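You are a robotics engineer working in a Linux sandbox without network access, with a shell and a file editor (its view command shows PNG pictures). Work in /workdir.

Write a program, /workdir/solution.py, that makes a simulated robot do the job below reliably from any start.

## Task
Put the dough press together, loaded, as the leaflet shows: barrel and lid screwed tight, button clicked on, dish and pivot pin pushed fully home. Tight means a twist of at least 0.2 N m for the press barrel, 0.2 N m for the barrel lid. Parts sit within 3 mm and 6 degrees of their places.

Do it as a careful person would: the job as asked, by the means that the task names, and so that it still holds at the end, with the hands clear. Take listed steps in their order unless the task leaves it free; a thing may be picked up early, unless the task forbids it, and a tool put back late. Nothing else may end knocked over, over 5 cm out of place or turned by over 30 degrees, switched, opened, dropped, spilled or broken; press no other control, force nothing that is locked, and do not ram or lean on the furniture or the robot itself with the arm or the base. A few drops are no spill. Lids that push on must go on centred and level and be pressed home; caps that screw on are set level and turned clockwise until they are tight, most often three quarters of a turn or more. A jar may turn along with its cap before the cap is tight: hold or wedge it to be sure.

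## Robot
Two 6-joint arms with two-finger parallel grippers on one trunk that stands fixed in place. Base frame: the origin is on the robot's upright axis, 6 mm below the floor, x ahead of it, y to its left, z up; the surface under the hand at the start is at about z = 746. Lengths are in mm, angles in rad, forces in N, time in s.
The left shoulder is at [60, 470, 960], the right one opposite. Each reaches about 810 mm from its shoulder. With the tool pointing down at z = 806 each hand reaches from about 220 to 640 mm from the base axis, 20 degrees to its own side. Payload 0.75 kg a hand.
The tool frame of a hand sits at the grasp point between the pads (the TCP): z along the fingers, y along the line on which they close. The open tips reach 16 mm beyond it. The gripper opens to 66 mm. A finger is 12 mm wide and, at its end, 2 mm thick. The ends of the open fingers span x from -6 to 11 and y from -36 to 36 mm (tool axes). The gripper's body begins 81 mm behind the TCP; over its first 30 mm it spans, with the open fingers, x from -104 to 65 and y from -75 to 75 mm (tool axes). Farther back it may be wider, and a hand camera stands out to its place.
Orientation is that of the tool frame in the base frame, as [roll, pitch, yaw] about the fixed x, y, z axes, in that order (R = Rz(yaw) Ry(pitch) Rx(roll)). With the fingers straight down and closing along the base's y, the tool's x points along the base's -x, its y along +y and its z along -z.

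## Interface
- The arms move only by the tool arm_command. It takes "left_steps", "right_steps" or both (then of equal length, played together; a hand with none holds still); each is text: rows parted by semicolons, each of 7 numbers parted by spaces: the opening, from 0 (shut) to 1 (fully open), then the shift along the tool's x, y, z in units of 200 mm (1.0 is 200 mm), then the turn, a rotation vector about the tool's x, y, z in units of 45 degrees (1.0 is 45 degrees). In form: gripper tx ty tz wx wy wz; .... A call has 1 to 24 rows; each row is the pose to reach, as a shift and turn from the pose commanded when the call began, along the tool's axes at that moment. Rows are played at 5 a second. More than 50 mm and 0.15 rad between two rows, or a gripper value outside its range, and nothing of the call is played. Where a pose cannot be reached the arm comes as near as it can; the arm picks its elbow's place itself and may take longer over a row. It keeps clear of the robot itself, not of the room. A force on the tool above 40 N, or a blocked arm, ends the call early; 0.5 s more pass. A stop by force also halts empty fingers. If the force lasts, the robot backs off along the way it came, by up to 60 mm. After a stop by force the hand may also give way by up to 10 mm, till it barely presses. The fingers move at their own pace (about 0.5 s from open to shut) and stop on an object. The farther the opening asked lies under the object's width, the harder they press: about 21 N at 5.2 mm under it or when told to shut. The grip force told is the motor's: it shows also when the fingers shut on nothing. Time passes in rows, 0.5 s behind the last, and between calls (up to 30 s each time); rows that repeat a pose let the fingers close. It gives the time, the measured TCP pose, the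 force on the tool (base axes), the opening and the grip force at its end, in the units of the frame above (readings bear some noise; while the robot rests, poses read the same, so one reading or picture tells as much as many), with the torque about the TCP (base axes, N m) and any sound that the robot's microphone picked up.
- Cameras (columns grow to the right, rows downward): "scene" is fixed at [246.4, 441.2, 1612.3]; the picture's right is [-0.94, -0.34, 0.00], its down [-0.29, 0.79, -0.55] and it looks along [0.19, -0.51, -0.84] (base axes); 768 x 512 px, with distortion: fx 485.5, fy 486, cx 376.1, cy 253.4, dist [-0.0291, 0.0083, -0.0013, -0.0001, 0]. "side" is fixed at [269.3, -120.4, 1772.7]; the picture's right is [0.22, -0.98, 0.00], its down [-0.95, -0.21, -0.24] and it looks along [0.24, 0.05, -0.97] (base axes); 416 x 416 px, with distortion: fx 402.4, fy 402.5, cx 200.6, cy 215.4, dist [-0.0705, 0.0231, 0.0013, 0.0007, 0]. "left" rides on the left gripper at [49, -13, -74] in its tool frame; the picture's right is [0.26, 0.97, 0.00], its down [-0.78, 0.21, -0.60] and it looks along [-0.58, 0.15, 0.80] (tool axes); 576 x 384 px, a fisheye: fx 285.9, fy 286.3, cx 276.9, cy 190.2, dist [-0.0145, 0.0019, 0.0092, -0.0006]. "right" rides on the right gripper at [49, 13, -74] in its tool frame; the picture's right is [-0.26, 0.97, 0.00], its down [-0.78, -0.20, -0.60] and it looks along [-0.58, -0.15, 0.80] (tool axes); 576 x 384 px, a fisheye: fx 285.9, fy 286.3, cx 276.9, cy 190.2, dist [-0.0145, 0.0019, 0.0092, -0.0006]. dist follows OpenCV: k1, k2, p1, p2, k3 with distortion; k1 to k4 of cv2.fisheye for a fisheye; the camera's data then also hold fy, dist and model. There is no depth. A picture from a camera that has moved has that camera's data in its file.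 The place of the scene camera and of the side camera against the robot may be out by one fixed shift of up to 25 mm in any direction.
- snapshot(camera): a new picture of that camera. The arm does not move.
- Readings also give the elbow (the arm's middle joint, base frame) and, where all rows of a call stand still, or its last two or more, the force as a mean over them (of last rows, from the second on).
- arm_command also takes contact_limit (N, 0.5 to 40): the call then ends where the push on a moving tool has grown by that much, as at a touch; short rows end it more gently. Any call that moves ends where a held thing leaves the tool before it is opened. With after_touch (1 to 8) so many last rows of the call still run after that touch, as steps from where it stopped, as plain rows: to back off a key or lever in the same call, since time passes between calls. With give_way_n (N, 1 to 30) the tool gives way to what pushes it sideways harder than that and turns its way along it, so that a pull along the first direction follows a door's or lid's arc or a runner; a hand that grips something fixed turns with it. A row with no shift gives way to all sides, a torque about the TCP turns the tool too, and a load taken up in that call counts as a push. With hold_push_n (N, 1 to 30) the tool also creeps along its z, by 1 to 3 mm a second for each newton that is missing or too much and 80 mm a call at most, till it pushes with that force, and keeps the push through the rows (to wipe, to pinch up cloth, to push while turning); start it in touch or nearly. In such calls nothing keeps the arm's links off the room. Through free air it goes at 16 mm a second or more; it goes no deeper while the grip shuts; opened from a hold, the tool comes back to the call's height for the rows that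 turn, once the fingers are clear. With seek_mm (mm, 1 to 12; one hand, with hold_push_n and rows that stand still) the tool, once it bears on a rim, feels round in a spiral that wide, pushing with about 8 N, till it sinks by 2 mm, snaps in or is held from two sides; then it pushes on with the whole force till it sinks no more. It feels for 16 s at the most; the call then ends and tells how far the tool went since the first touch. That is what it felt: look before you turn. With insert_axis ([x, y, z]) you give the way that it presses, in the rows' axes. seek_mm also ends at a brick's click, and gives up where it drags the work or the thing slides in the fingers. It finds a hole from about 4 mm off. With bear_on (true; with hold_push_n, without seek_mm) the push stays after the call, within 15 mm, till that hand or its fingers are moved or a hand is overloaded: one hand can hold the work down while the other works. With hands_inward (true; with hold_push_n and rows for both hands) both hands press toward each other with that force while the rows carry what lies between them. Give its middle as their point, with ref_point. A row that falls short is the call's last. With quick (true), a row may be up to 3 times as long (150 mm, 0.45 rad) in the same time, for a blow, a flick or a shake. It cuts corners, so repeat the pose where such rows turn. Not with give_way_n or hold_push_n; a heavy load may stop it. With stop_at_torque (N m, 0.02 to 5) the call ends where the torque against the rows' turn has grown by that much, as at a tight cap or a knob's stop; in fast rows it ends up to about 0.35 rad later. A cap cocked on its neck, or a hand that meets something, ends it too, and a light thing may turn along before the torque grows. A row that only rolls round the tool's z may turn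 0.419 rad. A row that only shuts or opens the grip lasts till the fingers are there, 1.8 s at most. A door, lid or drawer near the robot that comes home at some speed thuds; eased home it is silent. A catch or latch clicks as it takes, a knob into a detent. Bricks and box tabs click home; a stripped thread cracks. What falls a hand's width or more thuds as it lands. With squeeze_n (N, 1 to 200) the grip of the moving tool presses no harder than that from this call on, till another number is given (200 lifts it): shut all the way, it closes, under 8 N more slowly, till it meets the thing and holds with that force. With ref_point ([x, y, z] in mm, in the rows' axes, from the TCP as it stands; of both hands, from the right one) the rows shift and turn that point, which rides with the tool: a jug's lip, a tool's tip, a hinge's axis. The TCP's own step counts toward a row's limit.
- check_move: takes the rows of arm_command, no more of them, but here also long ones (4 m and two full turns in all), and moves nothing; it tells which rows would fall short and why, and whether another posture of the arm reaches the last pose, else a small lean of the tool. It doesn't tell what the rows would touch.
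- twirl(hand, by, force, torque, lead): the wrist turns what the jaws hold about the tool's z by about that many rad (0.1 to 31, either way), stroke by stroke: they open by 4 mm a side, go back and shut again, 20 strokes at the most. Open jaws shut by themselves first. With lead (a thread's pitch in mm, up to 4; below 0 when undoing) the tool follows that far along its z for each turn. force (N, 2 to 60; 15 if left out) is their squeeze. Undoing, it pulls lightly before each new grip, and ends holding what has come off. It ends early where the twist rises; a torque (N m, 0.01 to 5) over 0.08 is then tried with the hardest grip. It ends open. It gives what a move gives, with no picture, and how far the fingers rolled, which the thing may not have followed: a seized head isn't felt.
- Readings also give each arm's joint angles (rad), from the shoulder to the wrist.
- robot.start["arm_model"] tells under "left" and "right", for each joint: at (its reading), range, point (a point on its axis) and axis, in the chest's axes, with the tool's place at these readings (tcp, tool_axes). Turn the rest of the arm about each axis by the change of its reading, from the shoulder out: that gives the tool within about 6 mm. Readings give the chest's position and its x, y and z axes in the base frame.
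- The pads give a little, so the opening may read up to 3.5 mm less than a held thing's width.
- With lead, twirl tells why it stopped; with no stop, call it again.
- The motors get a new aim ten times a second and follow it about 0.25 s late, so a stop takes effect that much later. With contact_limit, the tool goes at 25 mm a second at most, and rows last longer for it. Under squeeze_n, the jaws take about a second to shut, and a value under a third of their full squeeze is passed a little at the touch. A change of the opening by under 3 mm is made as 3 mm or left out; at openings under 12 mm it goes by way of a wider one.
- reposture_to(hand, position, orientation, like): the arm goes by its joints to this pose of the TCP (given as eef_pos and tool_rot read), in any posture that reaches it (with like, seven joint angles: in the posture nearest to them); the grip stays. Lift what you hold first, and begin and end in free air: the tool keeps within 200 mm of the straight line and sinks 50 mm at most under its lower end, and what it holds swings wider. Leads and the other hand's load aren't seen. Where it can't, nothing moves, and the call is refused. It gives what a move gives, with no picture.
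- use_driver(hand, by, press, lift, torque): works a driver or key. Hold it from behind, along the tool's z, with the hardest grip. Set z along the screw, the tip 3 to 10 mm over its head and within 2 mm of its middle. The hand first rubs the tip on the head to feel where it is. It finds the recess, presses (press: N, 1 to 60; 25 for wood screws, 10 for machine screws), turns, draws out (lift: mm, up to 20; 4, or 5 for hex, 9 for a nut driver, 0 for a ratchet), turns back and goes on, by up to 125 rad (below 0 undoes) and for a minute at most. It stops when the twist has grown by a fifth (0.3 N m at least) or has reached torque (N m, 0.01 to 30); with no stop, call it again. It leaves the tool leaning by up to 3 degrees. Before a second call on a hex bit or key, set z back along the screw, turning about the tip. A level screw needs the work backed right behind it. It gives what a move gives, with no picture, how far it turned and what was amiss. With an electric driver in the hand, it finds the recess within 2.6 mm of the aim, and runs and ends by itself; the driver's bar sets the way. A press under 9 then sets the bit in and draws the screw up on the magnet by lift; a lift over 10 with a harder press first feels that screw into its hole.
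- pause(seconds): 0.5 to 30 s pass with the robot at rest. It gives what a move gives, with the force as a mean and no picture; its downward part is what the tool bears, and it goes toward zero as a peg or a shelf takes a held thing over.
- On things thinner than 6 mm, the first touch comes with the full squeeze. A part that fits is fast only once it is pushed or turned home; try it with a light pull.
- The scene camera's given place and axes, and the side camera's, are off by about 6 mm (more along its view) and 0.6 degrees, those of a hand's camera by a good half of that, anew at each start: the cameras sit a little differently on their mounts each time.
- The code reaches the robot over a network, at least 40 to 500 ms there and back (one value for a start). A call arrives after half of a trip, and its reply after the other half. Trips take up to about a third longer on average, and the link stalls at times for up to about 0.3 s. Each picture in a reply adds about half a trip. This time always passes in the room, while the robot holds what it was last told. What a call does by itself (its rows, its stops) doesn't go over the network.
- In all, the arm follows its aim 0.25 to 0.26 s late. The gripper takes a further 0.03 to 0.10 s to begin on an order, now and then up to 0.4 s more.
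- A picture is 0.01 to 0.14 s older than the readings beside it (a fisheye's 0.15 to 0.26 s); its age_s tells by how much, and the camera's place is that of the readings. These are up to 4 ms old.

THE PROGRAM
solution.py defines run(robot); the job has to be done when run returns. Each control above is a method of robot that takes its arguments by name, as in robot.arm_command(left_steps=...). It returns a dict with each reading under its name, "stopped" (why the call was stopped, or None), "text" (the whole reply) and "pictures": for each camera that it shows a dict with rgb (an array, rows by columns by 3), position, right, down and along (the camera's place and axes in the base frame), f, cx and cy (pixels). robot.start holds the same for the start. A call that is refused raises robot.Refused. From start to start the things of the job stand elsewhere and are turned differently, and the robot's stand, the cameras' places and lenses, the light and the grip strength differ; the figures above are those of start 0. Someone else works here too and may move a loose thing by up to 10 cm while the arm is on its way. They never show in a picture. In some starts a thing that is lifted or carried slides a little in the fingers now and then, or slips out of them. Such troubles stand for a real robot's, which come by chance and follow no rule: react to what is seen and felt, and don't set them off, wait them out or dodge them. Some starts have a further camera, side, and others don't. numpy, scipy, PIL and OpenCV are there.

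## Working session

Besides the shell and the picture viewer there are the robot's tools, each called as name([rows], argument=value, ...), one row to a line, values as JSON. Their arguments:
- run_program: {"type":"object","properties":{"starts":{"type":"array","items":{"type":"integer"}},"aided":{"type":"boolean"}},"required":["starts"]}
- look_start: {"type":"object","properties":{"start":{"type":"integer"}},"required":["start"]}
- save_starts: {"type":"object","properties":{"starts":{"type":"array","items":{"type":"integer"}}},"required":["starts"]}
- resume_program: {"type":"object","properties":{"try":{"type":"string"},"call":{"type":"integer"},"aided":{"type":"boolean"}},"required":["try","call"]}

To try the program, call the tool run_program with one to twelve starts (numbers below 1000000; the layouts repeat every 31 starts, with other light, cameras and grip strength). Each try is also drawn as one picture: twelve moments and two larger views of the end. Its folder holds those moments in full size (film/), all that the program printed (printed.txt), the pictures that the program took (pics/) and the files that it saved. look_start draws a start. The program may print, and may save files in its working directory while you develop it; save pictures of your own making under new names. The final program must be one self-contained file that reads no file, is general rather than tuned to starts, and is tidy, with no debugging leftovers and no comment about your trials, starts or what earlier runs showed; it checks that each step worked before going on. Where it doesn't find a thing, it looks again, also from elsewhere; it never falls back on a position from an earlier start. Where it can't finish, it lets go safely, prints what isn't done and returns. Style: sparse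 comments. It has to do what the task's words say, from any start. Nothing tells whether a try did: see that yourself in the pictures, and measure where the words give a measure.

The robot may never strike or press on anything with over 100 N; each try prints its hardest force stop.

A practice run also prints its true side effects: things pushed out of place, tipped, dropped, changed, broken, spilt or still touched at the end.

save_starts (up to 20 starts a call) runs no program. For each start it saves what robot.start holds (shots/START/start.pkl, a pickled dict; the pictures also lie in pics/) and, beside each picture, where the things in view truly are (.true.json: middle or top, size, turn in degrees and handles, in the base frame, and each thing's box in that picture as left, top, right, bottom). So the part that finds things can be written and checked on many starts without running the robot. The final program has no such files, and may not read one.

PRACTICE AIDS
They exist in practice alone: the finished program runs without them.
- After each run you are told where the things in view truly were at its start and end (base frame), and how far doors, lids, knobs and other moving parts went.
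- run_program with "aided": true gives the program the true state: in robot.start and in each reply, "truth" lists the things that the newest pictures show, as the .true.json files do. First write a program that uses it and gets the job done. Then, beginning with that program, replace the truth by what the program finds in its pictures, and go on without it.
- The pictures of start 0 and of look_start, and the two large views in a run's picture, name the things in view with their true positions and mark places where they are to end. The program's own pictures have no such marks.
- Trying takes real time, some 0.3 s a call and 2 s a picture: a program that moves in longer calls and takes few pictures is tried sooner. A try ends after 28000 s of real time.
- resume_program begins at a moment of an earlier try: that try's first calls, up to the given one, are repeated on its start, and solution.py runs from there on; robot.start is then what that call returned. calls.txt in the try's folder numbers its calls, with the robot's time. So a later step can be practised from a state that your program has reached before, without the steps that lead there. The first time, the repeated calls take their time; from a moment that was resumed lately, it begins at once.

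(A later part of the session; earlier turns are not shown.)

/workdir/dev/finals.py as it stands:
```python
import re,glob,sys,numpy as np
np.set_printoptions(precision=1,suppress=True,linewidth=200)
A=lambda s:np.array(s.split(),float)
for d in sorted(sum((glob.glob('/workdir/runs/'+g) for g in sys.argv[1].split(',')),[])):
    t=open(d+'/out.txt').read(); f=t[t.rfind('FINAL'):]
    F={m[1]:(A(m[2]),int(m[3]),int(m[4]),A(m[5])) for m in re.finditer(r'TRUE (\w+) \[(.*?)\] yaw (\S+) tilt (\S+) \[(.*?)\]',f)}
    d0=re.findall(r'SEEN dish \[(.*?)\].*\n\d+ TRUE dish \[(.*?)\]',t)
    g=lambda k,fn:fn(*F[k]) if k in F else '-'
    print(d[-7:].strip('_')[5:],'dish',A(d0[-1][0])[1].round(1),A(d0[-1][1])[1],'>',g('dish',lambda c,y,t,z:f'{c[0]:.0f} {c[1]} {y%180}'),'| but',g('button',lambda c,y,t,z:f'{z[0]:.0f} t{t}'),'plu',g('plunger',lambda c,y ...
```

```bash
cd /workdir; python3 dev/finals.py '067*'; grep -c TROUBLE runs/067_*/out.txt; grep -h TROUBLE runs/067_*/out.txt | cut -c1-220; grep -n "===== the lever" runs/067_start127/out.txt
```

```text
18 dish -0.6 -21.8 > 1 -21.8 0 | but 167 t0 plu 118 lev -16 192 y0 t1 pin -6.6 y-2
19 dish -0.4 -20.6 > 1 -20.6 0 | but 168 t0 plu 119 lev -16 192 y0 t1 pin -4.4 y-1
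20 dish -0.4 -21.4 > 1 -21.4 0 | but 168 t0 plu 119 lev -15 193 y0 t1 pin -5.3 y-1
21 dish -0.3 -20.8 > 2 -20.8 0 | but 167 t0 plu 118 lev -15 192 y0 t1 pin -4.8 y-1
22 dish -0.4 -21.8 > 1 -21.8 0 | but 167 t0 plu 118 lev -15 192 y0 t1 pin -7.2 y0
23 dish -0.4 -21.5 > 2 -21.5 0 | but 167 t0 plu 118 lev -16 192 y0 t1 pin -5.0 y-1
24 dish -0.2 -20.9 > 1 -20.9 0 | but 167 t0 plu 118 lev -15 192 y0 t1 pin -5.4 y-2
25 dish -0.3 -21.8 > -0 -21.8 0 | but 168 t0 plu 119 lev -16 192 y1 t1 pin -5.5 y-1
26 dish -0.2 -21.2 > -2 -21.2 0 | but 168 t0 plu 119 lev -16 192 y0 t1 pin -5.5 y-2
27 dish -0.4 -21.7 > -1 -20.8 0 | but 168 t0 plu 118 lev -15 192 y-2 t1 pin -130.2 y0
28 dish -0.5 -21.8 > 2 -21.8 0 | but 167 t0 plu 118 lev -16 192 y0 t1 pin -5.4 y-1
29 dish -0.6 -21.1 > 2 -21.1 0 | but 167 t0 plu 118 lev -16 192 y1 t1 pin -5.1 y-1
runs/067_start118/out.txt:1
runs/067_start119/out.txt:0
runs/067_start120/out.txt:0
runs/067_start121/out.txt:3
runs/067_start122/out.txt:0
runs/067_start123/out.txt:1
runs/067_start124/out.txt:1
runs/067_start125/out.txt:1
runs/067_start126/out.txt:2
runs/067_start127/out.txt:7
runs/067_start128/out.txt:0
runs/067_start129/out.txt:1
568 TROUBLE Stopped('the left arm stopped: stopped in row 6 (left hand): the held thing left the tool; the commanded pose is now the measured one') lay_lever_in>fetch_lever>fetch>pick>glide>follow>send
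91 TROUBLE Stopped('the left arm stopped: stopped in row 3 (left hand): the force on the tool passed its limit at 40 N (the readings are from after the stop); the commanded pose is now the measured one') place_stand>make
152 TROUBLE Stopped('the left arm stopped: stopped in row 8 (left hand): the force on the tool passed its limit at 40 N (the readings are from after the stop); the commanded pose is now the measured one') place_stand>mak
199 TROUBLE Stopped('the left arm stopped: stopped in row 8 (left hand): the force on the tool passed its limit at 40 N (the readings are from after the stop); the commanded pose is now the measured one') place_stand>mak
83 TROUBLE Trouble('the stand is not where it was put') place_stand>make_stroke
596 TROUBLE Trouble('the button is not where it was') click_button_on>lower>fetch>pick>take_hold
97 TROUBLE Trouble('the grip missed the dish') slide_dish_in>fetch>pick>take_hold
54 TROUBLE Trouble('the die is not where it was') place_stand>set_aside>pick>take_hold
192 TROUBLE Stopped('the left arm stopped: stopped in row 5 (left hand): the held thing left the tool; the commanded pose is now the measured one') seat_die>lower>fetch>pick>glide>follow>send
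509 TROUBLE Trouble('a pose is beyond the left arm') lay_lever_in>fetch_lever>fetch>pick>take_hold>glide
619 TROUBLE Trouble('the stand gave way to the pin') push_pin_home>slide_in
621 TROUBLE Blocked('no place to move the pin to') back_off>put_by>find_spot>find_spot
623 TROUBLE Blocked('no place to move the pin to') back_off>put_by>find_spot>find_spot
625 TROUBLE Blocked('no place to move the pin to') back_off>put_by>find_spot>find_spot
627 TROUBLE Blocked('no place to move the pin to') back_off>put_by>find_spot>find_spot
629 TROUBLE Blocked('no place to move the pin to') back_off>put_by>find_spot>find_spot
55 TROUBLE Trouble('the button is not where it was') place_stand>set_aside>pick>take_hold
816:490 ===== the lever
```

```bash
cd /workdir && awk '/===== the lever/,0' runs/067_start127/out.txt | cut -c1-200 | head -150
```

```text
490 ===== the lever
490 DRAW lever right [-55.    95.26   0.  ] cost 7.45
491 travel left [380.   440.   974.97] q [-0.13 -0.19  2.08  0.06  1.09 -0.06] vias 0 miss [ 0.31  0.13 -0.6 ] w 9.60 
493 travel right [ 626.5  -110.98  807.39] q [ 0.44  1.02  0.91  0.71  0.74 -1.72] vias 0 miss [ 0.19 -0.69 -1.16] w 66.10 
494   fit ['lever'] score 0.98 n 197 moved [-1.17 -2.06  0.59] [-0.51  0.1  -0.26]
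494   fit ['lever'] score 0.76 n 138 moved [ 0.23  4.57 -2.52] [ 0.36 -0.03  0.34]
495 glide right [ 627.34 -112.74  802.5 ] miss [-0.01 -0.27 -0.53] [-0.26 -0.09  0.03] F [3.8 1.2 2.5] [-0.08  0.17  0.07] w 29.90 
496 glide right [ 639.88 -111.58  774.18] miss [-0.06 -1.36  0.33] [-0.08  0.21  0.21] F [-17.5  -6.7   2.3] [ 0.05 -0.11 -0.11] w 29.90 
497 glide right [ 643.12 -111.28  766.87] miss [ 1.03 -0.18  4.08] [ 0.14  0.07 -0.17] F [-17.5  -9.3   7.7] [-0.06  0.04 -0.02] w 30.20 
498 grip right 0 11.90 29.90 
499 glide right [588.12 -16.02 767.87] miss [ 3.63 -2.1   3.12] [ 0.51 -0.57 -0.36] F [-13.4 -10.8   5.4] [-0.02  0.11  0.03] w 11.60 
501 grip right 30.20 30.70 0.10 
502 glide right [573.98 -18.15 813.14] miss [-1.23  0.61 -0.49] [ 0.27  0.2  -0.14] F [13.9  8.8 -4.6] [-0.03  0.22  0.1 ] w 30.70 
502 FETCH lever left tilt -42.00 cost 7.86 seat 1.54 0.09
503 travel right [ 380.   -440.    974.97] q [ 0.09 -0.19  2.09  0.03  1.06  0.13] vias 0 miss [ 2.05 -0.33 -0.31] w 30.70 
504 travel left [589.83  63.71 810.84] q [-0.52  1.11  0.71 -0.63  1.    1.3 ] vias 0 miss [-0.27  0.19  0.18] w 66.10 
505   fit ['lever'] score 0.97 n 177 moved [ 8.06  2.79 -0.02] [ 0.03 -0.19  0.27]
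505   fit ['lever'] score 0.47 n 114 moved [ 8.51 -4.73 -2.15] [-0.16  0.06  0.2 ]
506 glide left [597.92  66.5  804.81] miss [-0.66  0.09 -0.34] [ 0.05 -0.06  0.  ] F [-15.9   7.4   1.2] [-0.06 -0.11  0.09] w 29.90 
507   fit ['lever'] score 0.90 n 179 moved [-0.74  0.07 -0.04] [ 0.08 -0.31 -0.19]
507   fit ['lever'] score 0.32 n 73 moved [-1.44 -4.05 -0.16] [-0.01 -0.1   1.65]
508 glide left [597.16  66.57 798.77] miss [1.2  0.34 0.05] [-0.07 -0.25 -0.09] F [-13.    7.7   2.6] [ 0.06  0.15 -0.12] w 29.90 
509 glide left [597.16  66.57 773.77] miss [2.18 0.01 2.6 ] [-0.27 -0.57  0.29] F [-5.4  4.3  2.2] [ 0.1   0.13 -0.1 ] w 29.90 
509 TROUBLE Trouble('a pose is beyond the left arm') lay_lever_in>fetch_lever>fetch>pick>take_hold>glide
510 glide left [589.83  63.71 810.84] miss [-2.71  1.18 -4.73] [0.48 0.84 0.04] F [11.8 -5.9 -4.2] [ 0.05  0.01 -0.02] w 29.90 
511 glide right [ 380.   -440.    974.97] miss [1.18 0.59 0.42] [-0.06 -0.3  -0.18] F [ 7.5 -0.3 -0.3] [ 0.05 -0.2  -0.02] w 30.70 
513 travel left [240.28  87.31 924.49] q [-1.43  0.15  2.02  0.92  0.86 -1.65] vias 2 miss [ 0.43  1.48 -0.07] w 66.10 
514   fit ['stand'] score 0.87 n 702 moved [-0.06  0.3  -0.04] [-0.   -0.08  0.11]
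514   calibration 0.14 [ 2.09  0.27 -0.17 -4.29 -0.51 -5.06  0.02 -0.05  0.52 -0.37 -0.23  0.24  0.39  0.06 -0.33 -0.03] [ 402.87   82.36  744.93 -167.88]
515 travel left [373.68 217.87 924.49] q [-0.41  0.08  2.12 -0.86  0.82  1.75] vias 0 miss [ 0.37 -0.37 -1.08] w 66.10 
516   fit ['stand'] score 0.82 n 495 moved [-0.14  0.31  0.86] [0.22 0.04 0.  ]
516   calibration 1.70 [ 2.07  0.36 -0.19 -4.28 -0.49 -5.06  0.01 -0.05  0.46 -0.41 -0.17  0.31  0.41  0.06 -0.34 -0.03] [ 402.89   82.28  745.12 -167.93]
517 travel left [380.   440.   975.12] q [-0.13 -0.19  2.08  0.06  1.09 -0.06] vias 0 miss [ 0.93 -1.52 -0.09] w 66.10 
518 travel right [ 394.38 -100.21  925.56] q [ 0.61  0.34  1.74  0.86  0.83 -1.46] vias 0 miss [-0.77  0.71 -0.88] w 65.80 
519   fit ['stand'] score 0.87 n 477 moved [-0.47  0.96 -0.51] [-0.07 -0.07  0.09]
519   calibration 1.49 [ 0.88  1.15 -1.07 -3.89 -0.03 -3.04  0.01 -0.01  0.75  0.26  1.71  1.72 -4.32  0.47 -0.06 -0.02] [ 402.65   82.54  745.1  -167.91]
520 travel right [250.07   8.97 925.56] q [ 1.39  0.38  1.67 -0.77  0.85  1.51] vias 0 miss [-0.36  0.09  0.41] w 65.80 
521   fit ['stand'] score 0.88 n 654 moved [ 0.   -0.63  0.71] [0.03 0.12 0.24]
521   calibration 2.12 [ 0.85  1.4  -1.19 -3.88  0.02 -3.07  0.   -0.02  0.79  0.26  1.68  1.79 -4.43  0.47 -0.05 -0.02] [ 402.83   82.51  745.13 -167.79]
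522 travel right [410.67 -69.8  968.55] q [0.84 0.41 1.34 0.03 1.08 0.07] vias 0 miss [-0.31 -0.16 -1.46] w 65.80 
524 travel right [ 240.57  -32.95 1005.34] q [1.16 0.4  1.21 0.04 1.54 0.06] vias 0 miss [1.28 0.02 2.33] w 65.80 
526 travel right [ 233.54 -153.01 1011.14] q [1.03 0.06 1.68 0.08 1.48 0.51] vias 0 miss [ 0.07 -0.12  0.33] w 65.80 
528 travel right [ 417.23 -161.61  991.98] q [ 0.72  0.3   1.4  -0.01  1.3   0.41] vias 0 miss [-0.74  0.11 -1.58] w 65.80 
530 travel right [ 415.92 -297.    991.98] q [ 0.46  0.05  1.75 -0.02  1.21  0.47] vias 0 miss [-0.09  0.12 -0.02] w 65.80 
532 travel right [ 233.66 -296.48 1011.14] q [ 0.72 -0.33  2.09  0.1   1.44  0.66] vias 0 miss [0.85 0.58 1.16] w 65.80 
534 travel right [ 380.   -440.    975.13] q [ 0.09 -0.19  2.09  0.03  1.06  0.13] vias 0 miss [0.36 0.8  0.36] w 65.80 
535 travel left [ 236.37   35.38 1007.79] q [-1.21  0.39  1.2   0.04  1.56  0.  ] vias 0 miss [-0.02 -0.86 -0.34] w 66.10 
537 travel left [ 228.89  152.59 1013.92] q [-1.08  0.06  1.65 -0.    1.51 -0.45] vias 0 miss [0.76 0.33 0.68] w 66.10 
539 travel left [412.26 160.45 993.85] q [-0.77  0.3   1.4   0.1   1.33 -0.35] vias 0 miss [-0.87  0.31 -0.96] w 66.10 
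541 travel left [411.52 294.41 993.85] q [-0.52  0.05  1.74  0.11  1.24 -0.41] vias 0 miss [ 1.09  1.   -0.64] w 66.10 
543 travel left [ 229.69  294.02 1013.92] q [-0.78 -0.32  2.06 -0.01  1.48 -0.61] vias 0 miss [-0.76  0.17 -0.65] w 66.10 
544   fit ['lever'] score 0.79 n 171 moved [ 3.33 -0.12  0.46] [-0.09 -0.13  0.32]
544   fit ['lever'] score 0.69 n 130 moved [ 4.41 -0.46 -0.5 ] [0.02 0.05 0.7 ]
544   fit ['lever'] score 0.82 n 175 moved [-0.65 -0.53 -0.79] [ 0.14 -0.02  0.05]
544   fit ['lever'] score 0.70 n 126 moved [-0.93 -0.45 -0.38] [0.16 0.05 0.1 ]
544   fit ['lever'] score 0.83 n 144 moved [-1.36  0.83 -1.11] [ 0.07 -0.03 -0.23]
544   fit ['lever'] score 0.73 n 109 moved [-1.25  0.64 -0.88] [ 0.03  0.02 -0.3 ]
544 LOCATE lever [599.63  74.15] merit 0.61 score 0.81 others []
544   fit ['cradle'] score 0.73 n 163 moved [ 0.28 -1.16  0.69] [-0.03 -0.03  0.96]
544   fit ['cradle'] score 0.77 n 150 moved [-2.5  -0.58 -0.44] [-0.03 -0.12  0.09]
544   fit ['cradle'] score 0.85 n 174 moved [-1.03  1.49 -1.86] [-0.02 -0.06 -0.36]
544 LOCATE cradle [ 540.2 -103.6] merit 0.54 score 0.78 others []
544   fit ['pin'] score 0.88 n 47 moved [ 0.89 -1.18 -0.21] [-0.    0.02 -1.44]
544   fit ['pin'] score 0.92 n 50 moved [-1.72 -0.34 -1.3 ] [ 0.01 -0.02 -0.18]
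544   fit ['pin'] score 0.83 n 38 moved [-2.42  0.3  -1.26] [ 0.   -0.   -1.82]
544 LOCATE pin [ 540.56 -101.78] merit 0.53 score 0.88 others []
544 DRAW lever left [-35.    60.62   0.  ] cost 1.85
545 travel left [584.31  87.73 814.69] q [-0.61  0.98  0.85 -0.11  0.93  1.03] vias 0 miss [-0.18 -0.62 -1.03] w 66.10 
546   fit ['lever'] score 0.98 n 197 moved [-2.26  0.85  0.58] [-0.15 -0.13 -0.29]
546   fit ['lever'] score 0.57 n 105 moved [ 1.57 -3.01 -8.14] [ 0.17 -0.21 -0.61]
547 glide left [583.46  88.8  809.42] miss [-1.14  0.15 -3.02] [ 0.2   0.46 -0.21] F [ 2.9 -2.5  2.3] [ 0.11  0.14 -0.06] w 29.90 
548 glide left [590.39  89.51 779.22] miss [ 0.64 -0.11  1.71] [-0.2  -0.16 -0.22] F [-12.3   8.    2.6] [ 0.17  0.16 -0.01] w 29.90 
549 glide left [592.18  89.69 771.42] miss [ 1.78 -0.18  1.89] [-0.1  -0.56  0.05] F [-3.8  2.3  2.4] [ 0.16  0.16 -0.03] w 29.90 
550 grip left 0 11.60 30.40 
551 glide left [557.18 150.31 772.42] miss [-1.17 -1.21  1.31] [ 0.01 -0.2   0.31] F [10.8 -7.4 -2.6] [0.1 0.2 0. ] w 11.60 
553 grip left 30.20 30.40 0.10 
554 glide left [545.56 148.47 817.33] miss [-0.56  1.02 -0.68] [-0.01  0.    0.06] F [ 9.3 -6.4 -3. ] [-0.11 -0.12  0.05] w 30.40 
554 FETCH lever left tilt -22.00 cost 0.98 seat 0.33 0.09
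555 travel left [562.5  122.78 812.62] q [-0.54  0.96  0.89 -0.27  1.11  1.11] vias 0 miss [-0.26  0.74  0.22] w 66.10 
556   fit ['lever'] score 0.90 n 152 moved [ 3.22  1.12 -0.49] [-0.17 -0.58 -0.4 ]
556   fit ['lever'] score 0.30 n 67 moved [ 4.71 -3.31 -1.19] [ 0.1  -0.24  0.3 ]
557 glide left [565.64 123.9  806.13] miss [-0.64  0.17  0.7 ] [0.3  0.14 0.05] F [-12.7   6.8   0.9] [ 0.03 -0.16  0.06] w 29.90 
558 glide left [565.64 123.9  775.13] miss [-0.9   1.35 -0.83] [0.54 0.46 0.06] F [ 0.2 -0.1  2.2] [ 0.08  0.12 -0.07] w 29.90 
559 glide left [565.64 123.9  767.13] miss [-0.36  0.08 -0.39] [-0.18 -0.32 -0.02] F [ 3.  -2.7  3.1] [ 0.1   0.18 -0.06] w 29.90 
560 grip left 0 11.60 30.00 
561 glide left [565.64 123.9  812.13] miss [ 0.51 -0.34  0.44] [-0.09 -0.19 -0.02] F [ 0.7  0.5 -5.7] [-0.14 -0.13  0.05] w 11.60 
562   held lever score 0.96 0.67 n 171 moved [-0.23  0.17 -1.21] [-0.1  -0.07  0.24]
563 travel left [407.01 122.72 979.97] q [-0.68  0.33  1.44 -0.31  1.2   1.17] vias 1 miss [-2.14 -0.53  0.41] w 11.60 
564 glide left [407.01 122.72 955.97] miss [ 0.45 -0.84 -1.3 ] [-0.18  0.05  0.18] F [ 1.7 -2.1  1.1] [ 0.05  0.19 -0.03] w 11.60 
565   held lever score 0.79 0.50 n 126 moved [ 0.    0.   -0.01] [ 0.01  0.   -0.01]
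565   fit ['stand'] score 0.93 n 182 moved [ 0.3   0.22 -0.14] [-0.02 -0.05 -0.  ]
566 glide left [406.58 118.05 955.81] miss [-0.04  0.51  0.44] [-0.1   0.07  0.07] F [-6.6  5.8 -2.6] [ 0.05  0.09 -0.05] w 11.60 
567   held lever score 0.78 0.48 n 119 moved [ 0.   -0.   -0.01] [ 0.01  0.   -0.  ]
567   fit ['stand'] score 0.93 n 172 moved [0.35 0.09 0.19] [-0.06 -0.1   0.08]
568 glide left [405.87 113.08 956.12] miss [-0.01 -0.1   1.01] [-0.14  0.    0.15] F [-6.5  6.7 -3.3] [-0.05  0.01 -0.01] w 11.60 
569 glide left [405.66 111.09 956.12] miss [-0.1   0.09  1.3 ] [-0.13  0.01  0.15] F [-6.2  5.2 -3.8] [-0.03  0.05 -0.02] w 11.60 
569 TRUE lever [-40.5  -0.6 201. ] yaw 1 tilt 0 [187. 216.]
570 glide left [405.33 107.56 956.14] miss [ 0.96 -0.05  0.36] [-0.13  0.02  0.14] F [-6.8  7.  -3.4] [-0.11 -0.06 -0.01] w 11.60 
570 feed 20.49 [ 1.16 -0.12  0.56] [0. 0. 0.]
570 TRUE lever [-36.5  -0.2 200. ] yaw 1 tilt 0 [186. 215.]
571 glide left [404.95 104.01 956.14] miss [ 1.03 -0.79  0.22] [ 0.02 -0.1  -0.12] F [-7.2  6.5 -3.7] [-0.12 -0.09  0.04] w 11.60 
571 feed 16.22 [ 0.95 -0.1   0.17] [0. 0. 0.]
571 TRUE lever [-32.6   0.3 200. ] yaw 0 tilt 0 [186. 215.]
572 glide left [404.49  99.77 956.14] miss [ 1.09 -0.44 -0.61] [ 0.16  0.01 -0.  ] F [-6.8  6.5 -3.9] [-0.08 -0.03  0.03] w 11.60 
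572 feed 12.33 [ 1.12 -0.12 -0.85] [0. 0. 0.]
572 TRUE lever [-28.5  -0.2 200. ] yaw 1 tilt 0 [185. 214.]
573 glide left [404.07  95.9  956.14] miss [ 1.13 -0.36 -0.21] [ 0.04 -0.07  0.03] F [-7.9  6.9 -4.2] [-0.2  -0.12  0.04] w 11.60 
573 feed 8.51 [ 1.22 -0.13 -0.28] [0. 0. 0.]
573 TRUE lever [-24.5   0.3 200. ] yaw 1 tilt 0 [186. 214.]
574 glide left [403.66  92.1  956.14] miss [ 1.04 -0.45  0.68] [ 0.04 -0.06 -0.1 ] F [-8.   7.6 -4.2] [-0.18 -0.13  0.05] w 11.60 
574 feed 4.58 [ 0.94 -0.1   0.61] [0. 0. 0.]
574 TRUE lever [-21.5   0.7 201. ] yaw 1 tilt 0 [187. 215.]
575 glide left [403.29  88.61 956.14] miss [ 0.41 -0.37 -0.05] [ 0.18  0.05 -0.09] F [-6.9  6.6 -3.8] [-0.05 -0.03  0.01] w 11.60 
575 feed 1.11 [ 0.3  -0.03 -0.31] [0. 0. 0.]
575 TRUE lever [-17.4   0.2 200. ] yaw 0 tilt 0 [186. 215.]
576   fit ['stand'] score 0.84 n 103 moved [0.4  0.53 0.41] [ 0.03 -0.15  0.03]
576   fit ['stand'] score 0.86 n 115 moved [0.45 0.58 0.49] [ 0.03 -0.16  0.02]
576 DEPTH lever 0.94 0.86
577 glide left [402.71  84.39 954.45] miss [2.1  1.19 1.12] [ 0.1  -0.11 -0.19] F [-10.6  13.2  -1.8] [-0.22 -0.08 -0.07] w 11.60 
577 TRUE lever [-15.6   1.4 200. ] yaw 0 tilt 0 [186. 214.]
578 glide left [402.5   82.4  954.45] miss [2.97 2.89 0.76] [ 0.39 -0.44 -0.38] F [-6.8 11.7  2.4] [-0.02  0.32 -0.33] w 11.60 
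579 glide left [402.45  81.9  952.45] miss [ 2.26  3.59 -2.56] [ 0.59 -0.06  0.19] F [-1.9  4.6 -0.9] [-0.12 -0.14  0.01] w 11.60 
579 TRUE lever [-15.6   1.4 194. ] yaw 0 tilt 0 [179. 209.]
580 glide left [402.45  81.9  950.45] miss [ 2.26  3.49 -1.07] [ 0.65 -0.08  0.08] F [-0.5  3.3  2.7] [ 0.06  0.19 -0.03] w 11.60 
580 TRUE lever [-15.6   1.4 193. ] yaw 0 tilt 0 [179. 208.]
581 glide left [402.55  82.9  947.45] miss [2.4  2.9  1.17] [ 0.35 -0.11 -0.28] F [0.7 2.8 4.4] [ 0.13  0.12 -0.14] w 11.60 
581 TRUE lever [-15.6   1.4 193. ] yaw 0 tilt 1 [178. 208.]
583 grip left 30.20 30.40 0.30 
584 glide left [405.35  85.63 993.23] miss [ 2.22 -0.05  1.39] [-0.03 -0.46 -0.15] F [ 0.  -0.2 -5.2] [-0.16 -0.1   0.07] w 30.40 
584 TRUE lever [-15.6   1.4 192. ] yaw -1 tilt 1 [177. 208.]
585 travel left [300.92 103.8  991.87] q [-1.34  0.1   1.93  1.04  1.01 -1.66] vias 1 miss [-0.88  0.44 -1.77] w 66.10 
586   fit ['stand'] score 0.89 n 88 moved [ 0.82 -0.44 -0.28] [0.06 0.07 0.24]
586   fit ['lever'] score 0.86 n 120 moved [ 0.23 -0.62 -0.47] [-0.17  0.08 -0.03]
586 SEEN lever [ 0.59  0.29 -0.46] [-0.06 -0.17 -0.03] 0.86
586 TRUE lever [-15.6   1.4 192. ] yaw -1 tilt 1 [177. 208.]
586 TRUE stand [397.7   82.72 748.  ] -97.00 tilt 0
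587 CHECKPOINT lay_lever_in 1051.70 cpu 70.32
587 ===== the pin
587 FETCH pin right tilt -22.00 cost 0.82 seat 0.32 0.26
588 travel left [380.   440.   975.14] q [-0.13 -0.19  2.08  0.06  1.09 -0.06] vias 0 miss [-0.36  0.17 -0.33] w 66.10 
589 travel right [ 523.43 -106.53  813.95] q [ 0.7   0.77  1.26 -0.19  0.77  0.61] vias 0 miss [ 0.57  0.85 -0.1 ] w 65.80 
590   fit ['pin'] score 0.80 n 53 moved [-2.17 -2.76  0.48] [-0.01  0.05 -2.18]
591 glide right [ 521.09 -108.63  808.43] miss [-0.24  0.99 -0.89] [-0.05  0.03  0.05] F [3.3 2.1 2.4] [-0.1   0.19 -0.05] w 37.70 
592 glide right [ 521.09 -108.63  777.43] miss [0.03 0.04 1.16] [0.   0.02 0.05] F [2.6 3.  2.7] [-0.06  0.18 -0.05] w 37.70 
593 glide right [ 521.09 -108.63  769.43] miss [-0.07 -0.11  2.4 ] [ 0.   -0.05  0.08] F [-0.3  1.4  5. ] [-0.11  0.19 -0.05] w 37.70 
594 grip right 0 18.30 29.80 
595 glide right [ 521.09 -108.63  814.43] miss [ 0.91 -1.64 -0.24] [ 0.03 -0.43 -0.35] F [ 0.1 -0.1 -5. ] [ 0.1  -0.15  0.  ] w 18.30 
596   held pin score 0.51 0.35 n 29 moved [  6.71   0.01 -11.46] [ 0.   31.33  0.  ]
597 travel right [325.48  17.82 966.63] q [ 1.35  0.62  1.23 -0.93  1.31  1.76] vias 2 miss [1.16 2.39 2.37] w 18.30 
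598 glide right [332.44  17.08 946.63] miss [-0.27  0.85 -0.3 ] [ 0.1   0.13 -0.06] F [0.5 2.6 2.8] [-0.12  0.06 -0.16] w 18.30 
```

```bash
cd /workdir && awk '/===== the pin/,0' runs/067_start127/out.txt | cut -c1-200 | tail -n +13 | head -110; cat src/i_sight.py; cat tools/show.py
```

```text
598 glide right [332.44  17.08 946.63] miss [-0.27  0.85 -0.3 ] [ 0.1   0.13 -0.06] F [0.5 2.6 2.8] [-0.12  0.06 -0.16] w 18.30 
599   held pin score 0.43 0.26 n 24 moved [0.15 0.01 0.31] [0.   0.68 0.  ]
599   fit ['stand'] score 0.91 n 184 moved [-0.23 -2.59 -0.27] [-0.16  0.02 -0.55]
600 glide right [336.63  15.17 946.57] miss [ 0.83 -3.18 -2.88] [-1.25  0.18  0.02] F [-0.6 -0.3  1.7] [ 0.06 -0.01  0.07] w 18.30 
601   held pin score 0.43 0.27 n 24 moved [0.29 0.   0.28] [0.   1.15 0.  ]
601   fit ['stand'] score 0.90 n 166 moved [ 0.08 -3.72 -0.49] [-0.35 -0.09 -0.54]
602 glide right [341.53  14.1  946.44] miss [0.23 3.49 3.19] [ 0.6  -0.16  0.44] F [-1.5 -3.1  2.2] [-0.12  0.08 -0.13] w 18.30 
603 glide right [343.52  13.87 946.44] miss [-1.33  0.52 -0.55] [-0.1  -0.27  0.34] F [0.7 5.1 2.8] [ 0.07 -0.03  0.13] w 18.30 
603 TRUE pin [ 75.  -30.8 198. ] yaw -8 tilt 56 [174. 223.]
604 glide right [346.62  13.2  946.52] miss [ 0.95 -1.39  0.78] [-0.03 -0.28 -0.32] F [-6.5 -9.6  0.3] [ 0.17 -0.11  0.15] w 18.30 
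604 feed 31.72 [-0.16 -1.47  0.96] [0. 0. 0.]
604 TRUE pin [ 76.4 -25.6 200. ] yaw -9 tilt 53 [175. 226.]
605 glide right [352.21  12.61 946.52] miss [-1.18 -0.88  1.8 ] [ 0.17  0.14 -0.38] F [ -8.9 -10.7   2.4] [-0.08 -0.04 -0.2 ] w 18.30 
605 feed 28.32 [-0.13 -1.2   1.7 ] [0. 0. 0.]
605 TRUE pin [ 76.  -22.6 202. ] yaw -9 tilt 50 [176. 228.]
606 glide right [355.59  12.26 946.52] miss [-2.77  0.23  3.01] [ 0.2   0.15 -0.36] F [-10.3 -11.5   2.2] [-0.06 -0.11 -0.19] w 18.30 
606 feed 26.63 [-0.03 -0.26  2.91] [0. 0. 0.]
606 TRUE pin [ 75.8 -20.6 203. ] yaw -10 tilt 49 [178. 229.]
607 glide right [357.27  12.08 946.52] miss [-3.13  0.6   3.2 ] [ 0.35  0.17 -0.4 ] F [-10.8 -11.4   4. ] [-0.13 -0.1  -0.19] w 18.30 
607 feed 25.34 [0.01 0.06 3.07] [0. 0. 0.]
607 TRUE pin [ 74.8 -20.7 204. ] yaw -10 tilt 48 [178. 230.]
608 glide right [351.09  12.69 944.68] miss [-0.38 -0.06  2.32] [ 0.2   0.08 -0.33] F [1.5 0.3 2.4] [ 0.06 -0.07  0.17] w 18.30 
609 glide right [359.11  11.85 944.68] miss [-0.52  0.14  5.07] [ 0.54  0.08 -0.43] F [-8.7 -4.2  4.5] [-0.15 -0.05 -0.2 ] w 18.30 
609 feed 20.83 [-0.02 -0.15  3.14] [0. 0. 0.]
609 TRUE pin [ 75.6 -18.6 205. ] yaw -11 tilt 40 [177. 232.]
610 glide right [363.59  11.37 944.68] miss [-3.09  1.08  4.42] [0.47 0.04 0.06] F [-10.9  -8.6   2.2] [-0.1  -0.04 -0.17] w 18.30 
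610 feed 18.96 [0.09 0.81 2.52] [0. 0. 0.]
610 TRUE pin [ 74.4 -17.8 205. ] yaw -11 tilt 35 [178. 233.]
611 glide right [365.45  11.18 944.68] miss [-4.04  1.27  4.21] [0.46 0.04 0.06] F [-10.7  -8.9   3.5] [-0.11 -0.02 -0.23] w 18.30 
611 feed 18.07 [0.1  0.9  2.31] [0. 0. 0.]
611 TRUE pin [ 74.3 -16.8 205. ] yaw -11 tilt 34 [177. 233.]
612 glide right [358.27  11.39 944.02] miss [-0.7  -0.77  2.27] [ 0.12  0.21 -0.43] F [ 4.2 11.9 -0.7] [ 0.08 -0.07  0.2 ] w 18.30 
613 glide right [366.85  10.48 944.02] miss [-1.68 -0.12  2.84] [ 0.05  0.23 -0.08] F [-14.4 -12.3   2. ] [-0.09 -0.04 -0.01] w 18.30 
613 feed 14.13 [-0.1  -0.92  0.2 ] [0. 0. 0.]
613 TRUE pin [ 74.8 -17.5 204. ] yaw -14 tilt 31 [176. 232.]
614 glide right [370.76  10.07 944.02] miss [-3.07 -0.23  3.14] [ 0.05  0.28 -0.2 ] F [-13.3 -11.8   2.7] [-0.09  0.   -0.09] w 18.30 
614 feed 11.57 [-0.13 -1.25  0.46] [0. 0. 0.]
614 TRUE pin [ 74.3 -19.3 204. ] yaw -16 tilt 31 [176. 232.]
615 glide right [373.3    9.8  944.02] miss [-2.69 -0.47  3.03] [ 0.05  0.28 -0.32] F [-14.4 -12.4   3.4] [-0.08  0.01 -0.09] w 18.30 
615 feed 8.62 [-0.16 -1.52  0.36] [0. 0. 0.]
615 TRUE pin [ 72.  -19.3 204. ] yaw -17 tilt 31 [176. 233.]
616 glide right [376.24   9.49 944.02] miss [-1.1  -0.8   3.52] [ 0.04  0.34 -0.39] F [-13.8 -13.6   2.4] [-0.05  0.04  0.  ] w 18.30 
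616 feed 4.06 [-0.18 -1.72  0.81] [0. 0. 0.]
616 TRUE pin [ 71.5 -19.  205. ] yaw -19 tilt 31 [176. 233.]
617 glide right [380.78   9.01 944.02] miss [-2.84 -0.73  3.52] [ 0.06  0.28 -0.34] F [-13.8 -12.9   2.5] [-0.09  0.01 -0.09] w 18.30 
617 feed 1.22 [-0.19 -1.8   0.84] [0. 0. 0.]
617 TRUE pin [ 70.  -19.7 205. ] yaw -21 tilt 31 [176. 233.]
618 glide right [382.82   8.8  944.02] miss [-1.67 -1.04  3.41] [ 0.02  0.35 -0.34] F [-12.7 -11.2   2.9] [-0.06  0.03 -0.11] w 18.30 
618 feed -2.02 [-0.21 -1.99  0.69] [0. 0. 0.]
618 TRUE pin [ 68.8 -19.4 205. ] yaw -22 tilt 31 [176. 233.]
619   fit ['stand'] score 0.36 n 45 moved [-0.67 -1.15  0.48] [ 0.03  0.36 -0.3 ]
619   fit ['stand'] score 0.80 n 139 moved [ 8.96 -9.13  0.29] [ 0.08  0.1  10.19]
619 DEPTH pin 21.90 0.80
619 TROUBLE Trouble('the stand gave way to the pin') push_pin_home>slide_in
620 glide left [380.   440.   975.14] miss [0.12 0.18 0.01] [ 0.1  -0.02 -0.26] F [ 7.5 -1.7  1.7] [0.06 0.17 0.01] w 66.10 
621 glide right [332.44  17.08 946.63] miss [-0.15 -1.2  -0.59] [-0.05  0.09 -0.23] F [ 3.2  9.9 -2.7] [ 0.12 -0.05  0.18] w 18.30 
621 TROUBLE Blocked('no place to move the pin to') back_off>put_by>find_spot>find_spot
622 glide left [380.   440.   975.14] miss [0.12 0.18 0.01] [ 0.1  -0.02 -0.26] F [ 5.  -1.6  1.9] [0.11 0.17 0.03] w 66.10 
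623 glide right [332.44  17.08 946.63] miss [-0.14 -1.3  -0.49] [-0.05  0.09 -0.23] F [ 3.2 10.  -2.5] [ 0.09 -0.05  0.19] w 18.30 
623 TROUBLE Blocked('no place to move the pin to') back_off>put_by>find_spot>find_spot
624 glide left [380.   440.   975.14] miss [-0.49  0.24  0.02] [ 0.1  -0.02 -0.26] F [6.7 0.1 0.5] [0.05 0.21 0.01] w 66.10 
625 glide right [332.44  17.08 946.63] miss [-0.24 -1.3  -0.49] [-0.05  0.09 -0.23] F [ 2.   9.5 -3.1] [ 0.09 -0.06  0.18] w 18.30 
625 TROUBLE Blocked('no place to move the pin to') back_off>put_by>find_spot>find_spot
626 glide left [380.   440.   975.14] miss [-0.49  0.24  0.02] [ 0.1  -0.02 -0.26] F [ 6.5 -1.9  0.6] [0.03 0.21 0.02] w 66.10 
627 glide right [332.44  17.08 946.63] miss [-0.24 -1.4  -0.39] [-0.05  0.09 -0.23] F [ 4.2 10.2 -2.4] [ 0.06 -0.03  0.18] w 18.30 
627 TROUBLE Blocked('no place to move the pin to') back_off>put_by>find_spot>find_spot
628 glide left [380.   440.   975.14] miss [-0.45  0.18 -0.22] [ 0.08 -0.07 -0.13] F [ 6.1 -0.4  0.5] [0.09 0.16 0.  ] w 66.10 
629 glide right [332.44  17.08 946.63] miss [-0.24 -1.4  -0.39] [-0.05  0.09 -0.23] F [ 2.4  8.9 -2. ] [ 0.11 -0.04  0.14] w 18.30 
629 TROUBLE Blocked('no place to move the pin to') back_off>put_by>find_spot>find_spot
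630 glide left [380.   440.   975.14] miss [-0.45  0.18 -0.22] [ 0.08 -0.07 -0.13] F [ 6.5 -1.6  0.5] [0.07 0.15 0.  ] w 66.10 
631 glide right [332.44  17.08 946.63] miss [-0.34 -1.4  -0.29] [-0.05  0.09 -0.23] F [ 2.9  8.9 -2.4] [ 0.09 -0.11  0.17] w 18.30 
632 glide right [332.1   15.69 941.34] miss [-0.87  0.13 -0.12] [ 0.27  0.25 -0.28] F [0.5 2.5 2.6] [-0.11  0.03 -0.15] w 18.30 
633 glide right [332.1   15.69 936.34] miss [-0.79 -0.03  0.95] [ 0.27  0.26 -0.14] F [-0.2  3.4  2.9] [-0.08  0.05 -0.15] w 18.30 
634 glide right [332.1   15.69 931.34] miss [-0.91  0.21  2.25] [ 0.45  0.31 -0.16] F [-0.6  3.   3. ] [-0.12  0.06 -0.13] w 18.30 
635 glide right [332.1   15.69 926.34] miss [-1.02 -0.13  0.87] [ 0.35  0.26 -0.11] F [0.4 2.1 4.1] [-0.08  0.05 -0.16] w 18.30 
636 glide right [332.1   15.69 921.34] miss [-0.93  0.2   0.93] [ 0.28  0.28 -0.19] F [0.7 2.  2.9] [-0.1   0.07 -0.17] w 18.30 
637 glide right [332.1   15.69 916.34] miss [-1.12 -0.63  0.02] [ 0.23  0.38 -0.23] F [0.6 3.4 2.9] [-0.12  0.07 -0.12] w 18.30 
638 glide right [332.1   15.69 911.34] miss [-0.96 -0.12  1.45] [ 0.35  0.28 -0.16] F [0.3 2.4 3.2] [-0.11  0.02 -0.18] w 18.30 
639 glide right [332.1   15.69 906.34] miss [-0.78  0.21  1.61] [ 0.35  0.29 -0.14] F [0.9 2.5 3.1] [-0.11  0.06 -0.15] w 18.30 
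640 glide right [332.1   15.69 901.34] miss [-0.9  -0.14  1.57] [ 0.43  0.29 -0.14] F [0.7 1.6 2.7] [-0.14  0.   -0.15] w 18.30 
641 glide right [332.1   15.69 896.34] miss [-1.03  0.38  1.72] [ 0.36  0.31 -0.1 ] F [0.  3.1 3.7] [-0.08  0.02 -0.14] w 18.30 
642 glide right [332.1   15.69 891.34] miss [-1.05  0.21  1.98] [0.36 0.32 0.04] F [0.9 2.6 3.2] [-0.09  0.02 -0.14] w 18.30 
643 glide right [332.1   15.69 886.34] miss [-1.07  0.44  1.02] [ 0.29  0.34 -0.03] F [-0.1  3.5  1.5] [-0.12  0.01 -0.16] w 18.30 
644 glide right [332.1   15.69 881.34] miss [-1.18  0.27  0.78] [ 0.3   0.35 -0.12] F [0.2 2.2 2.9] [-0.1   0.01 -0.19] w 18.30 
645 glide right [332.1   15.69 876.34] miss [-1.1   0.4   1.23] [ 0.3   0.36 -0.11] F [0.8 3.2 3.1] [-0.1   0.04 -0.17] w 18.30 
646 glide right [332.1   15.69 871.34] miss [-1.24  0.81  1.89] [0.37 0.36 0.  ] F [0.  2.9 2.3] [-0.13  0.05 -0.16] w 18.30 
647 glide right [332.1   15.69 866.34] miss [-1.37  0.17  0.83] [0.35 0.26 0.03] F [0.9 1.2 3. ] [-0.04  0.02 -0.12] w 18.30 
648 glide right [332.1   15.69 861.34] miss [-1.28 -0.5  -0.33] [ 0.18  0.3  -0.06] F [0.3 1.2 2.1] [-0.09  0.02 -0.1 ] w 18.30 
649 glide right [332.1   15.69 856.34] miss [-1.29 -0.28  0.03] [ 0.29  0.29 -0.25] F [-0.2  1.6  3.3] [-0.11  0.05 -0.19] w 18.30 
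650 glide right [332.1   15.69 851.34] miss [-1.32 -0.06  1.09] [ 0.36  0.28 -0.14] F [0.2 3.9 1.8] [-0.12  0.   -0.16] w 18.30 
651 glide right [332.1   15.69 846.34] miss [-1.64  0.07  0.83] [0.41 0.37 0.04] F [0.7 3.1 2.8] [-0.12  0.02 -0.19] w 18.30 
652 glide right [332.1   15.69 841.34] miss [-1.56 -0.72 -0.73] [ 0.12  0.35 -0.07] F [-0.5  0.8  2.7] [-0.07 -0.01 -0.17] w 18.30 
653 glide right [332.1   15.69 836.34] miss [-1.59 -0.61  0.03] [ 0.16  0.35 -0.01] F [-1.7  0.6  2.7] [-0.14  0.   -0.16] w 18.30 
654 glide right [332.1   15.69 831.34] miss [-1.82 -0.79 -0.42] [0.12 0.37 0.08] F [-0.3  0.   2.5] [-0.12  0.   -0.15] w 18.30 
655 glide right [332.1   15.69 826.34] miss [-1.65 -0.98 -1.08] [0.12 0.38 0.1 ] F [ 0.3 -0.3  3.1] [-0.1   0.   -0.17] w 18.30 
656 glide right [332.1   15.69 821.34] miss [-1.78 -1.05 -0.52] [ 0.11  0.28 -0.  ] F [-0.1  0.5  2.6] [-0.12  0.   -0.15] w 18.30 
657 glide right [332.1   15.69 816.34] miss [-1.9  -1.25 -0.67] [0.13 0.4  0.13] F [-0.9 -0.1  3. ] [-0.11  0.03 -0.15] w 18.30 
658 glide right [332.1   15.69 811.34] miss [-1.63  0.03 -1.02] [ 0.12  0.29 -0.09] F [ -3.4 -11.7   2.8] [0.11 0.12 0.03] w 18.30 
659 glide right [332.1   15.69 806.34] miss [-1.44 -0.55 -0.77] [-0.15  0.23 -0.11] F [-2.5 -8.7  2.9] [-0.1   0.01 -0.15] w 18.30 
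660 glide right [332.1   15.69 801.34] miss [-1.33 -1.15 -0.72] [-0.27  0.32 -0.28] F [ -3.3 -10.5   4.5] [-0.15 -0.01 -0.15] w 18.30 
661 glide right [332.1   15.69 796.34] miss [-1.77 -1.24 -0.77] [-0.2   0.32 -0.17] F [ -2.8 -10.5   2.5] [-0.11  0.01 -0.16] w 18.30 
662 glide right [332.1   15.69 791.34] miss [-1.4   0.03 -0.3 ] [-0.2   0.32 -0.17] F [ -3.2 -10.    4. ] [-0.12  0.   -0.15] w 18.30 
663 glide right [332.1   15.69 786.34] miss [-1.45 -0.06  0.15] [-0.07  0.26 -0.02] F [-2.7 -8.1  3.6] [-0.1  -0.01 -0.15] w 18.30 
664 glide right [332.1   15.69 781.34] miss [-0.72  0.95  3.43] [ 0.3  -0.15 -0.1 ] F [ -3.8 -12.8   8.2] [-0.02  0.06 -0.03] w 18.30 
665 glide right [332.1   15.69 776.34] miss [0.51 2.74 8.32] [ 0.49 -0.48  0.05] F [ -4.6 -14.5  11.2] [-0.09  0.1  -0.03] w 18.30 
667 grip right 37.50 36.20 0.00 
668 glide right [331.66  17.81 829.36] miss [-0.28 -0.98 -2.19] [ 0.1   0.13 -0.26] F [ 2.4 10.7 -5.6] [0.16 0.   0.17] w 37.10 
669 travel right [ 380.   -440.    975.14] q [ 0.09 -0.19  2.09  0.03  1.06  0.13] vias 1 miss [0.11 0.37 0.33] w 37.10 
670 FINAL
670 TRUE stand [406.82  76.73 748.  ] -87.00 tilt 0
# ---------------------------------------------------------------- measuring with the hand cameras

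def holds_lever_flat(arm):
    return arm.held is LEVER and arm.width > LEVER.width + 1.3


class View:
    """A new picture from an arm's camera."""

    def __init__(self, bench, arm):
        self.bench, self.arm, self.q = bench, arm, arm.q
        self.picture = Picture(bench.robot.snapshot(camera=arm.side)['pictures'][arm.side])
        self.hand = [(finger_solids(arm.width), inv(arm.mount))]
        self.fits = []  #D
        LOG.append(('snap', arm.side, CALLS[0], dict(self.picture.data), arm.q, arm.width, arm.mount, self.camera, self.fits, dict(TRUTH)))  #D

    @property
    def camera(self):
        return self.arm.camera(self.q)

    def blockers(self, without):
        arm, back = self.arm, inv(self.camera)
        held = [(arm.held.shape, inv(arm.mount) @ arm.hold)] if arm.held not in (None, *without) else []
        return self.hand + held + [(thing.shape, back @ pose) for thing, pose in self.bench.poses(without).items()]

    def find(self, shape, pose, spread, basis=np.eye(4), without=(), wide=True):
        """Fits the shape near a pose; the fit's world is where it was found."""
        guess = Guess(shape, inv(self.camera) @ pose, spread, basis, self.blockers(without))
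        fit = search(self.picture, guess) if wide else Fit(self.picture, guess)
        fit.world = self.camera @ fit.pose
        self.fits.append(record(fit))  #D
        note('  fit', [t.name for t in without][:1], 'score', fit.score, 'n', fit.count, 'moved', fit.world[:3, 3] - pose[:3, 3], deg(untwist(fit.world @ inv(pose))[3:]))  #D
        return fit

    def find_press(self, spread, wide=True):
        """Fits the stand together with what is fitted to it."""
        return self.find(self.bench.press, self.bench.stand, spread, shift(20, 0, 60), [STAND, *{BARREL, LID} & set(self.bench.fitted)], wide)

    def find_held(self, play=.05):
        """Measures how the held thing sits in the fingers; it is taken to have slid only where that fits clearly better."""
        arm, shape, blockers = self.arm, self.arm.held.shape, self.blockers([self.arm.held])
        if arm.held is DOUGH:
            shape = placed(shape, np.diag([1, arm.width / DOUGH.width, 1, 1]))
        if holds_lever_flat(arm):
            shape = placed(shape, rx(np.pi / 2))
        fit = Fit(self.picture, Guess(shape, inv(arm.mount) @ arm.hold, [.05] * 6, inv(arm.hold) @ PAD, blockers))
        slides = [(sunk, (6, .05, 6, .05, 12, .1)) for sunk in ((0, 14, 28) if arm.held is BARREL else [0])]
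        for sunk, spread in [(0, (2.5, play, 2.5, play, 1, 1))] + slides:
            hold = moved(arm.mount @ fit.pose, -sunk * arm.tool()[2, :3])
            other = search(self.picture, Guess(shape, inv(arm.mount) @ hold, spread, inv(hold) @ PAD, blockers))
            MERITS.append((fit.merit, other.merit))  #D
            if other.merit > fit.merit + .04:
                fit = other
        change = untwist(inv(PAD) @ arm.mount @ fit.pose @ inv(arm.hold) @ PAD)  #D
        note('  held', arm.held.name, 'score', fit.score, fit.merit, 'n', fit.count, 'moved', change[:3], deg(change[3:]))  #D
        self.fits.append(record(fit))  #D
        if fit.score > .45:
            arm.hold = arm.mount @ fit.pose


def gazing(arm, point, azimuth, tilt, distance, roll=0.):
    """A tool pose from which the camera sees the point beyond the fingertips."""
    tool = aimed((0, 0, 0), arm.bearing(point) + rad(azimuth), rad(tilt), rad(roll))
    return frame(tool, point - place(tool @ arm.mount @ rx(rad(15)), UP * distance))


def view_from(bench, arm, pose, room=20):
    """Takes a picture from the tool pose, if the arm can get there."""
    if arm.stuck_at(pose) or bench.clearance(arm, arm.solve(pose), OPEN, bench.poses(), floor=30) < room:
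        return None
    arm.opening = OPEN
    try:
        bench.travel(arm, pose)
    except Blocked:
        return None
    except Stopped:
        arm.stops.append(pose)
        return None
    return View(bench, arm)


def views_of(bench, point, gazes, arms):
    for arm, gaze in itertools.product(arms, gazes):
        view = view_from(bench, arm, gazing(arm, point, *gaze))
        if view:
            yield view


STAND_GAZES = ((0, 45, 300, 0), (35, 40, 280, 0), (-35, 40, 280, 0), (0, 15, 330, 60), (0, 20, 330, -60),
               (20, 55, 280, -40), (-20, 55, 280, 40), (0, 30, 380, 30), (0, 40, 380, -30))


def measure_stand(bench, arms, count, spread=20):
    """Looks at the stand from several sides; this also calibrates the arm. Gives up after three misses."""
    taken = []
    for view in views_of(bench, place(bench.stand, (25, 0, 70)), STAND_GAZES, arms):
        fit = view.find_press(np.array([1, 1, 1, .25, .25, .4]) * (spread if sum(taken) < 2 else 6))
        taken.append(fit.score > .55 and bench.calibration.update(view.arm, fit))
        note('  calibration', getattr(bench.calibration, 'surprise', 0.), view.arm.errors, bench.calibration.state[32:])  #D
        if sum(taken) == count or len(taken) - sum(taken) == 3:
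            break
    return sum(taken) >= min(count, 3) and taken[-1]


def find_near(view, thing, pose, spread, wide=True):
    """Fits a thing that lies within some spreads of the pose."""
    shapes = {CRADLE: [CRADLE.shape + placed(PIN.shape, IN_CRADLE)], LEVER: [LEVER.shape, placed(LEVER.shape, rx(np.pi / 2))]}
    turning = 25 if thing is DIE else .1 if thing.spins_at(pose) else spread * min(2, 100 / thing.radius)
    fit = max((view.find(shape, pose, (spread, spread, 2, .4, .4, turning), frame(pose.T, 0), [thing] + [PIN] * (thing is CRADLE), wide)
               for shape in shapes.get(thing, [thing.shape])), key=lambda fit: fit.merit)
    fit.world = frame(rz(heading(fit.world @ inv(pose))) @ pose, fit.world[:3, 3])
    return fit
"""show.py RUN call[,call..] [crop x0 y0 x1 y1 | auto] : snapshots with their fits -> v/m.png"""
import sys,pickle,glob,cv2,numpy as np,os
sys.path.insert(0,'/workdir/tools'); from mont import mont
def load(run): return [l for l in pickle.load(open(sorted(glob.glob(f'/workdir/runs/{run}'))[-1]+'/log.pkl','rb')) if l[0]=='snap']
def rgb(l): return cv2.imdecode(np.frombuffer(l[3]['rgb'],np.uint8),1)
def pic(l,sc=1.,box=None,dots=True):
    im=cv2.resize((255*(rgb(l)[:,:,::-1]/255.)**.75).astype(np.uint8),None,fx=sc,fy=sc,interpolation=cv2.INTER_CUBIC)
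    for f in l[8] if dots else []:
        for u,c,g in zip(f['pixels'],f['crease'],f['good']):
            cv2.circle(im,tuple(int(v) for v in (u+.5)*sc*16-8),14,((0,255,0) if not c else (255,255,0)) if g else (255,0,255),-1,cv2.LINE_AA,4)
    im=im[::-1,::-1]
    if box: b=(np.array(box)*sc).astype(int); im=im[b[1]:b[3],b[0]:b[2]]
    return im.copy()
if __name__=='__main__':
    ims,labs=[],[]; box=[int(v) for v in os.environ['BOX'].split(',')] if 'BOX' in os.environ else None
    for a in sys.argv[1:]:
        run,_,calls=a.partition(':'); S=load(run)
        if not calls: print(run,' '.join(f'{l[2]}{l[1][0]}{len(l[8])}' for l in S)); continue
        for c in calls.split(','):
            l=min(S,key=lambda l:abs(l[2]-int(c))); ims.append(pic(l,float(os.environ.get('SC',1)),box,'RAW' not in os.environ)); labs.append(f'{run[-8:]} {l[2]} {l[1]}')
    if ims: mont(ims,int(os.environ.get('COLS',min(len(ims),max(1,1500//ims[0].shape[1])))),'/workdir/v/m.png',1.,labs)
```

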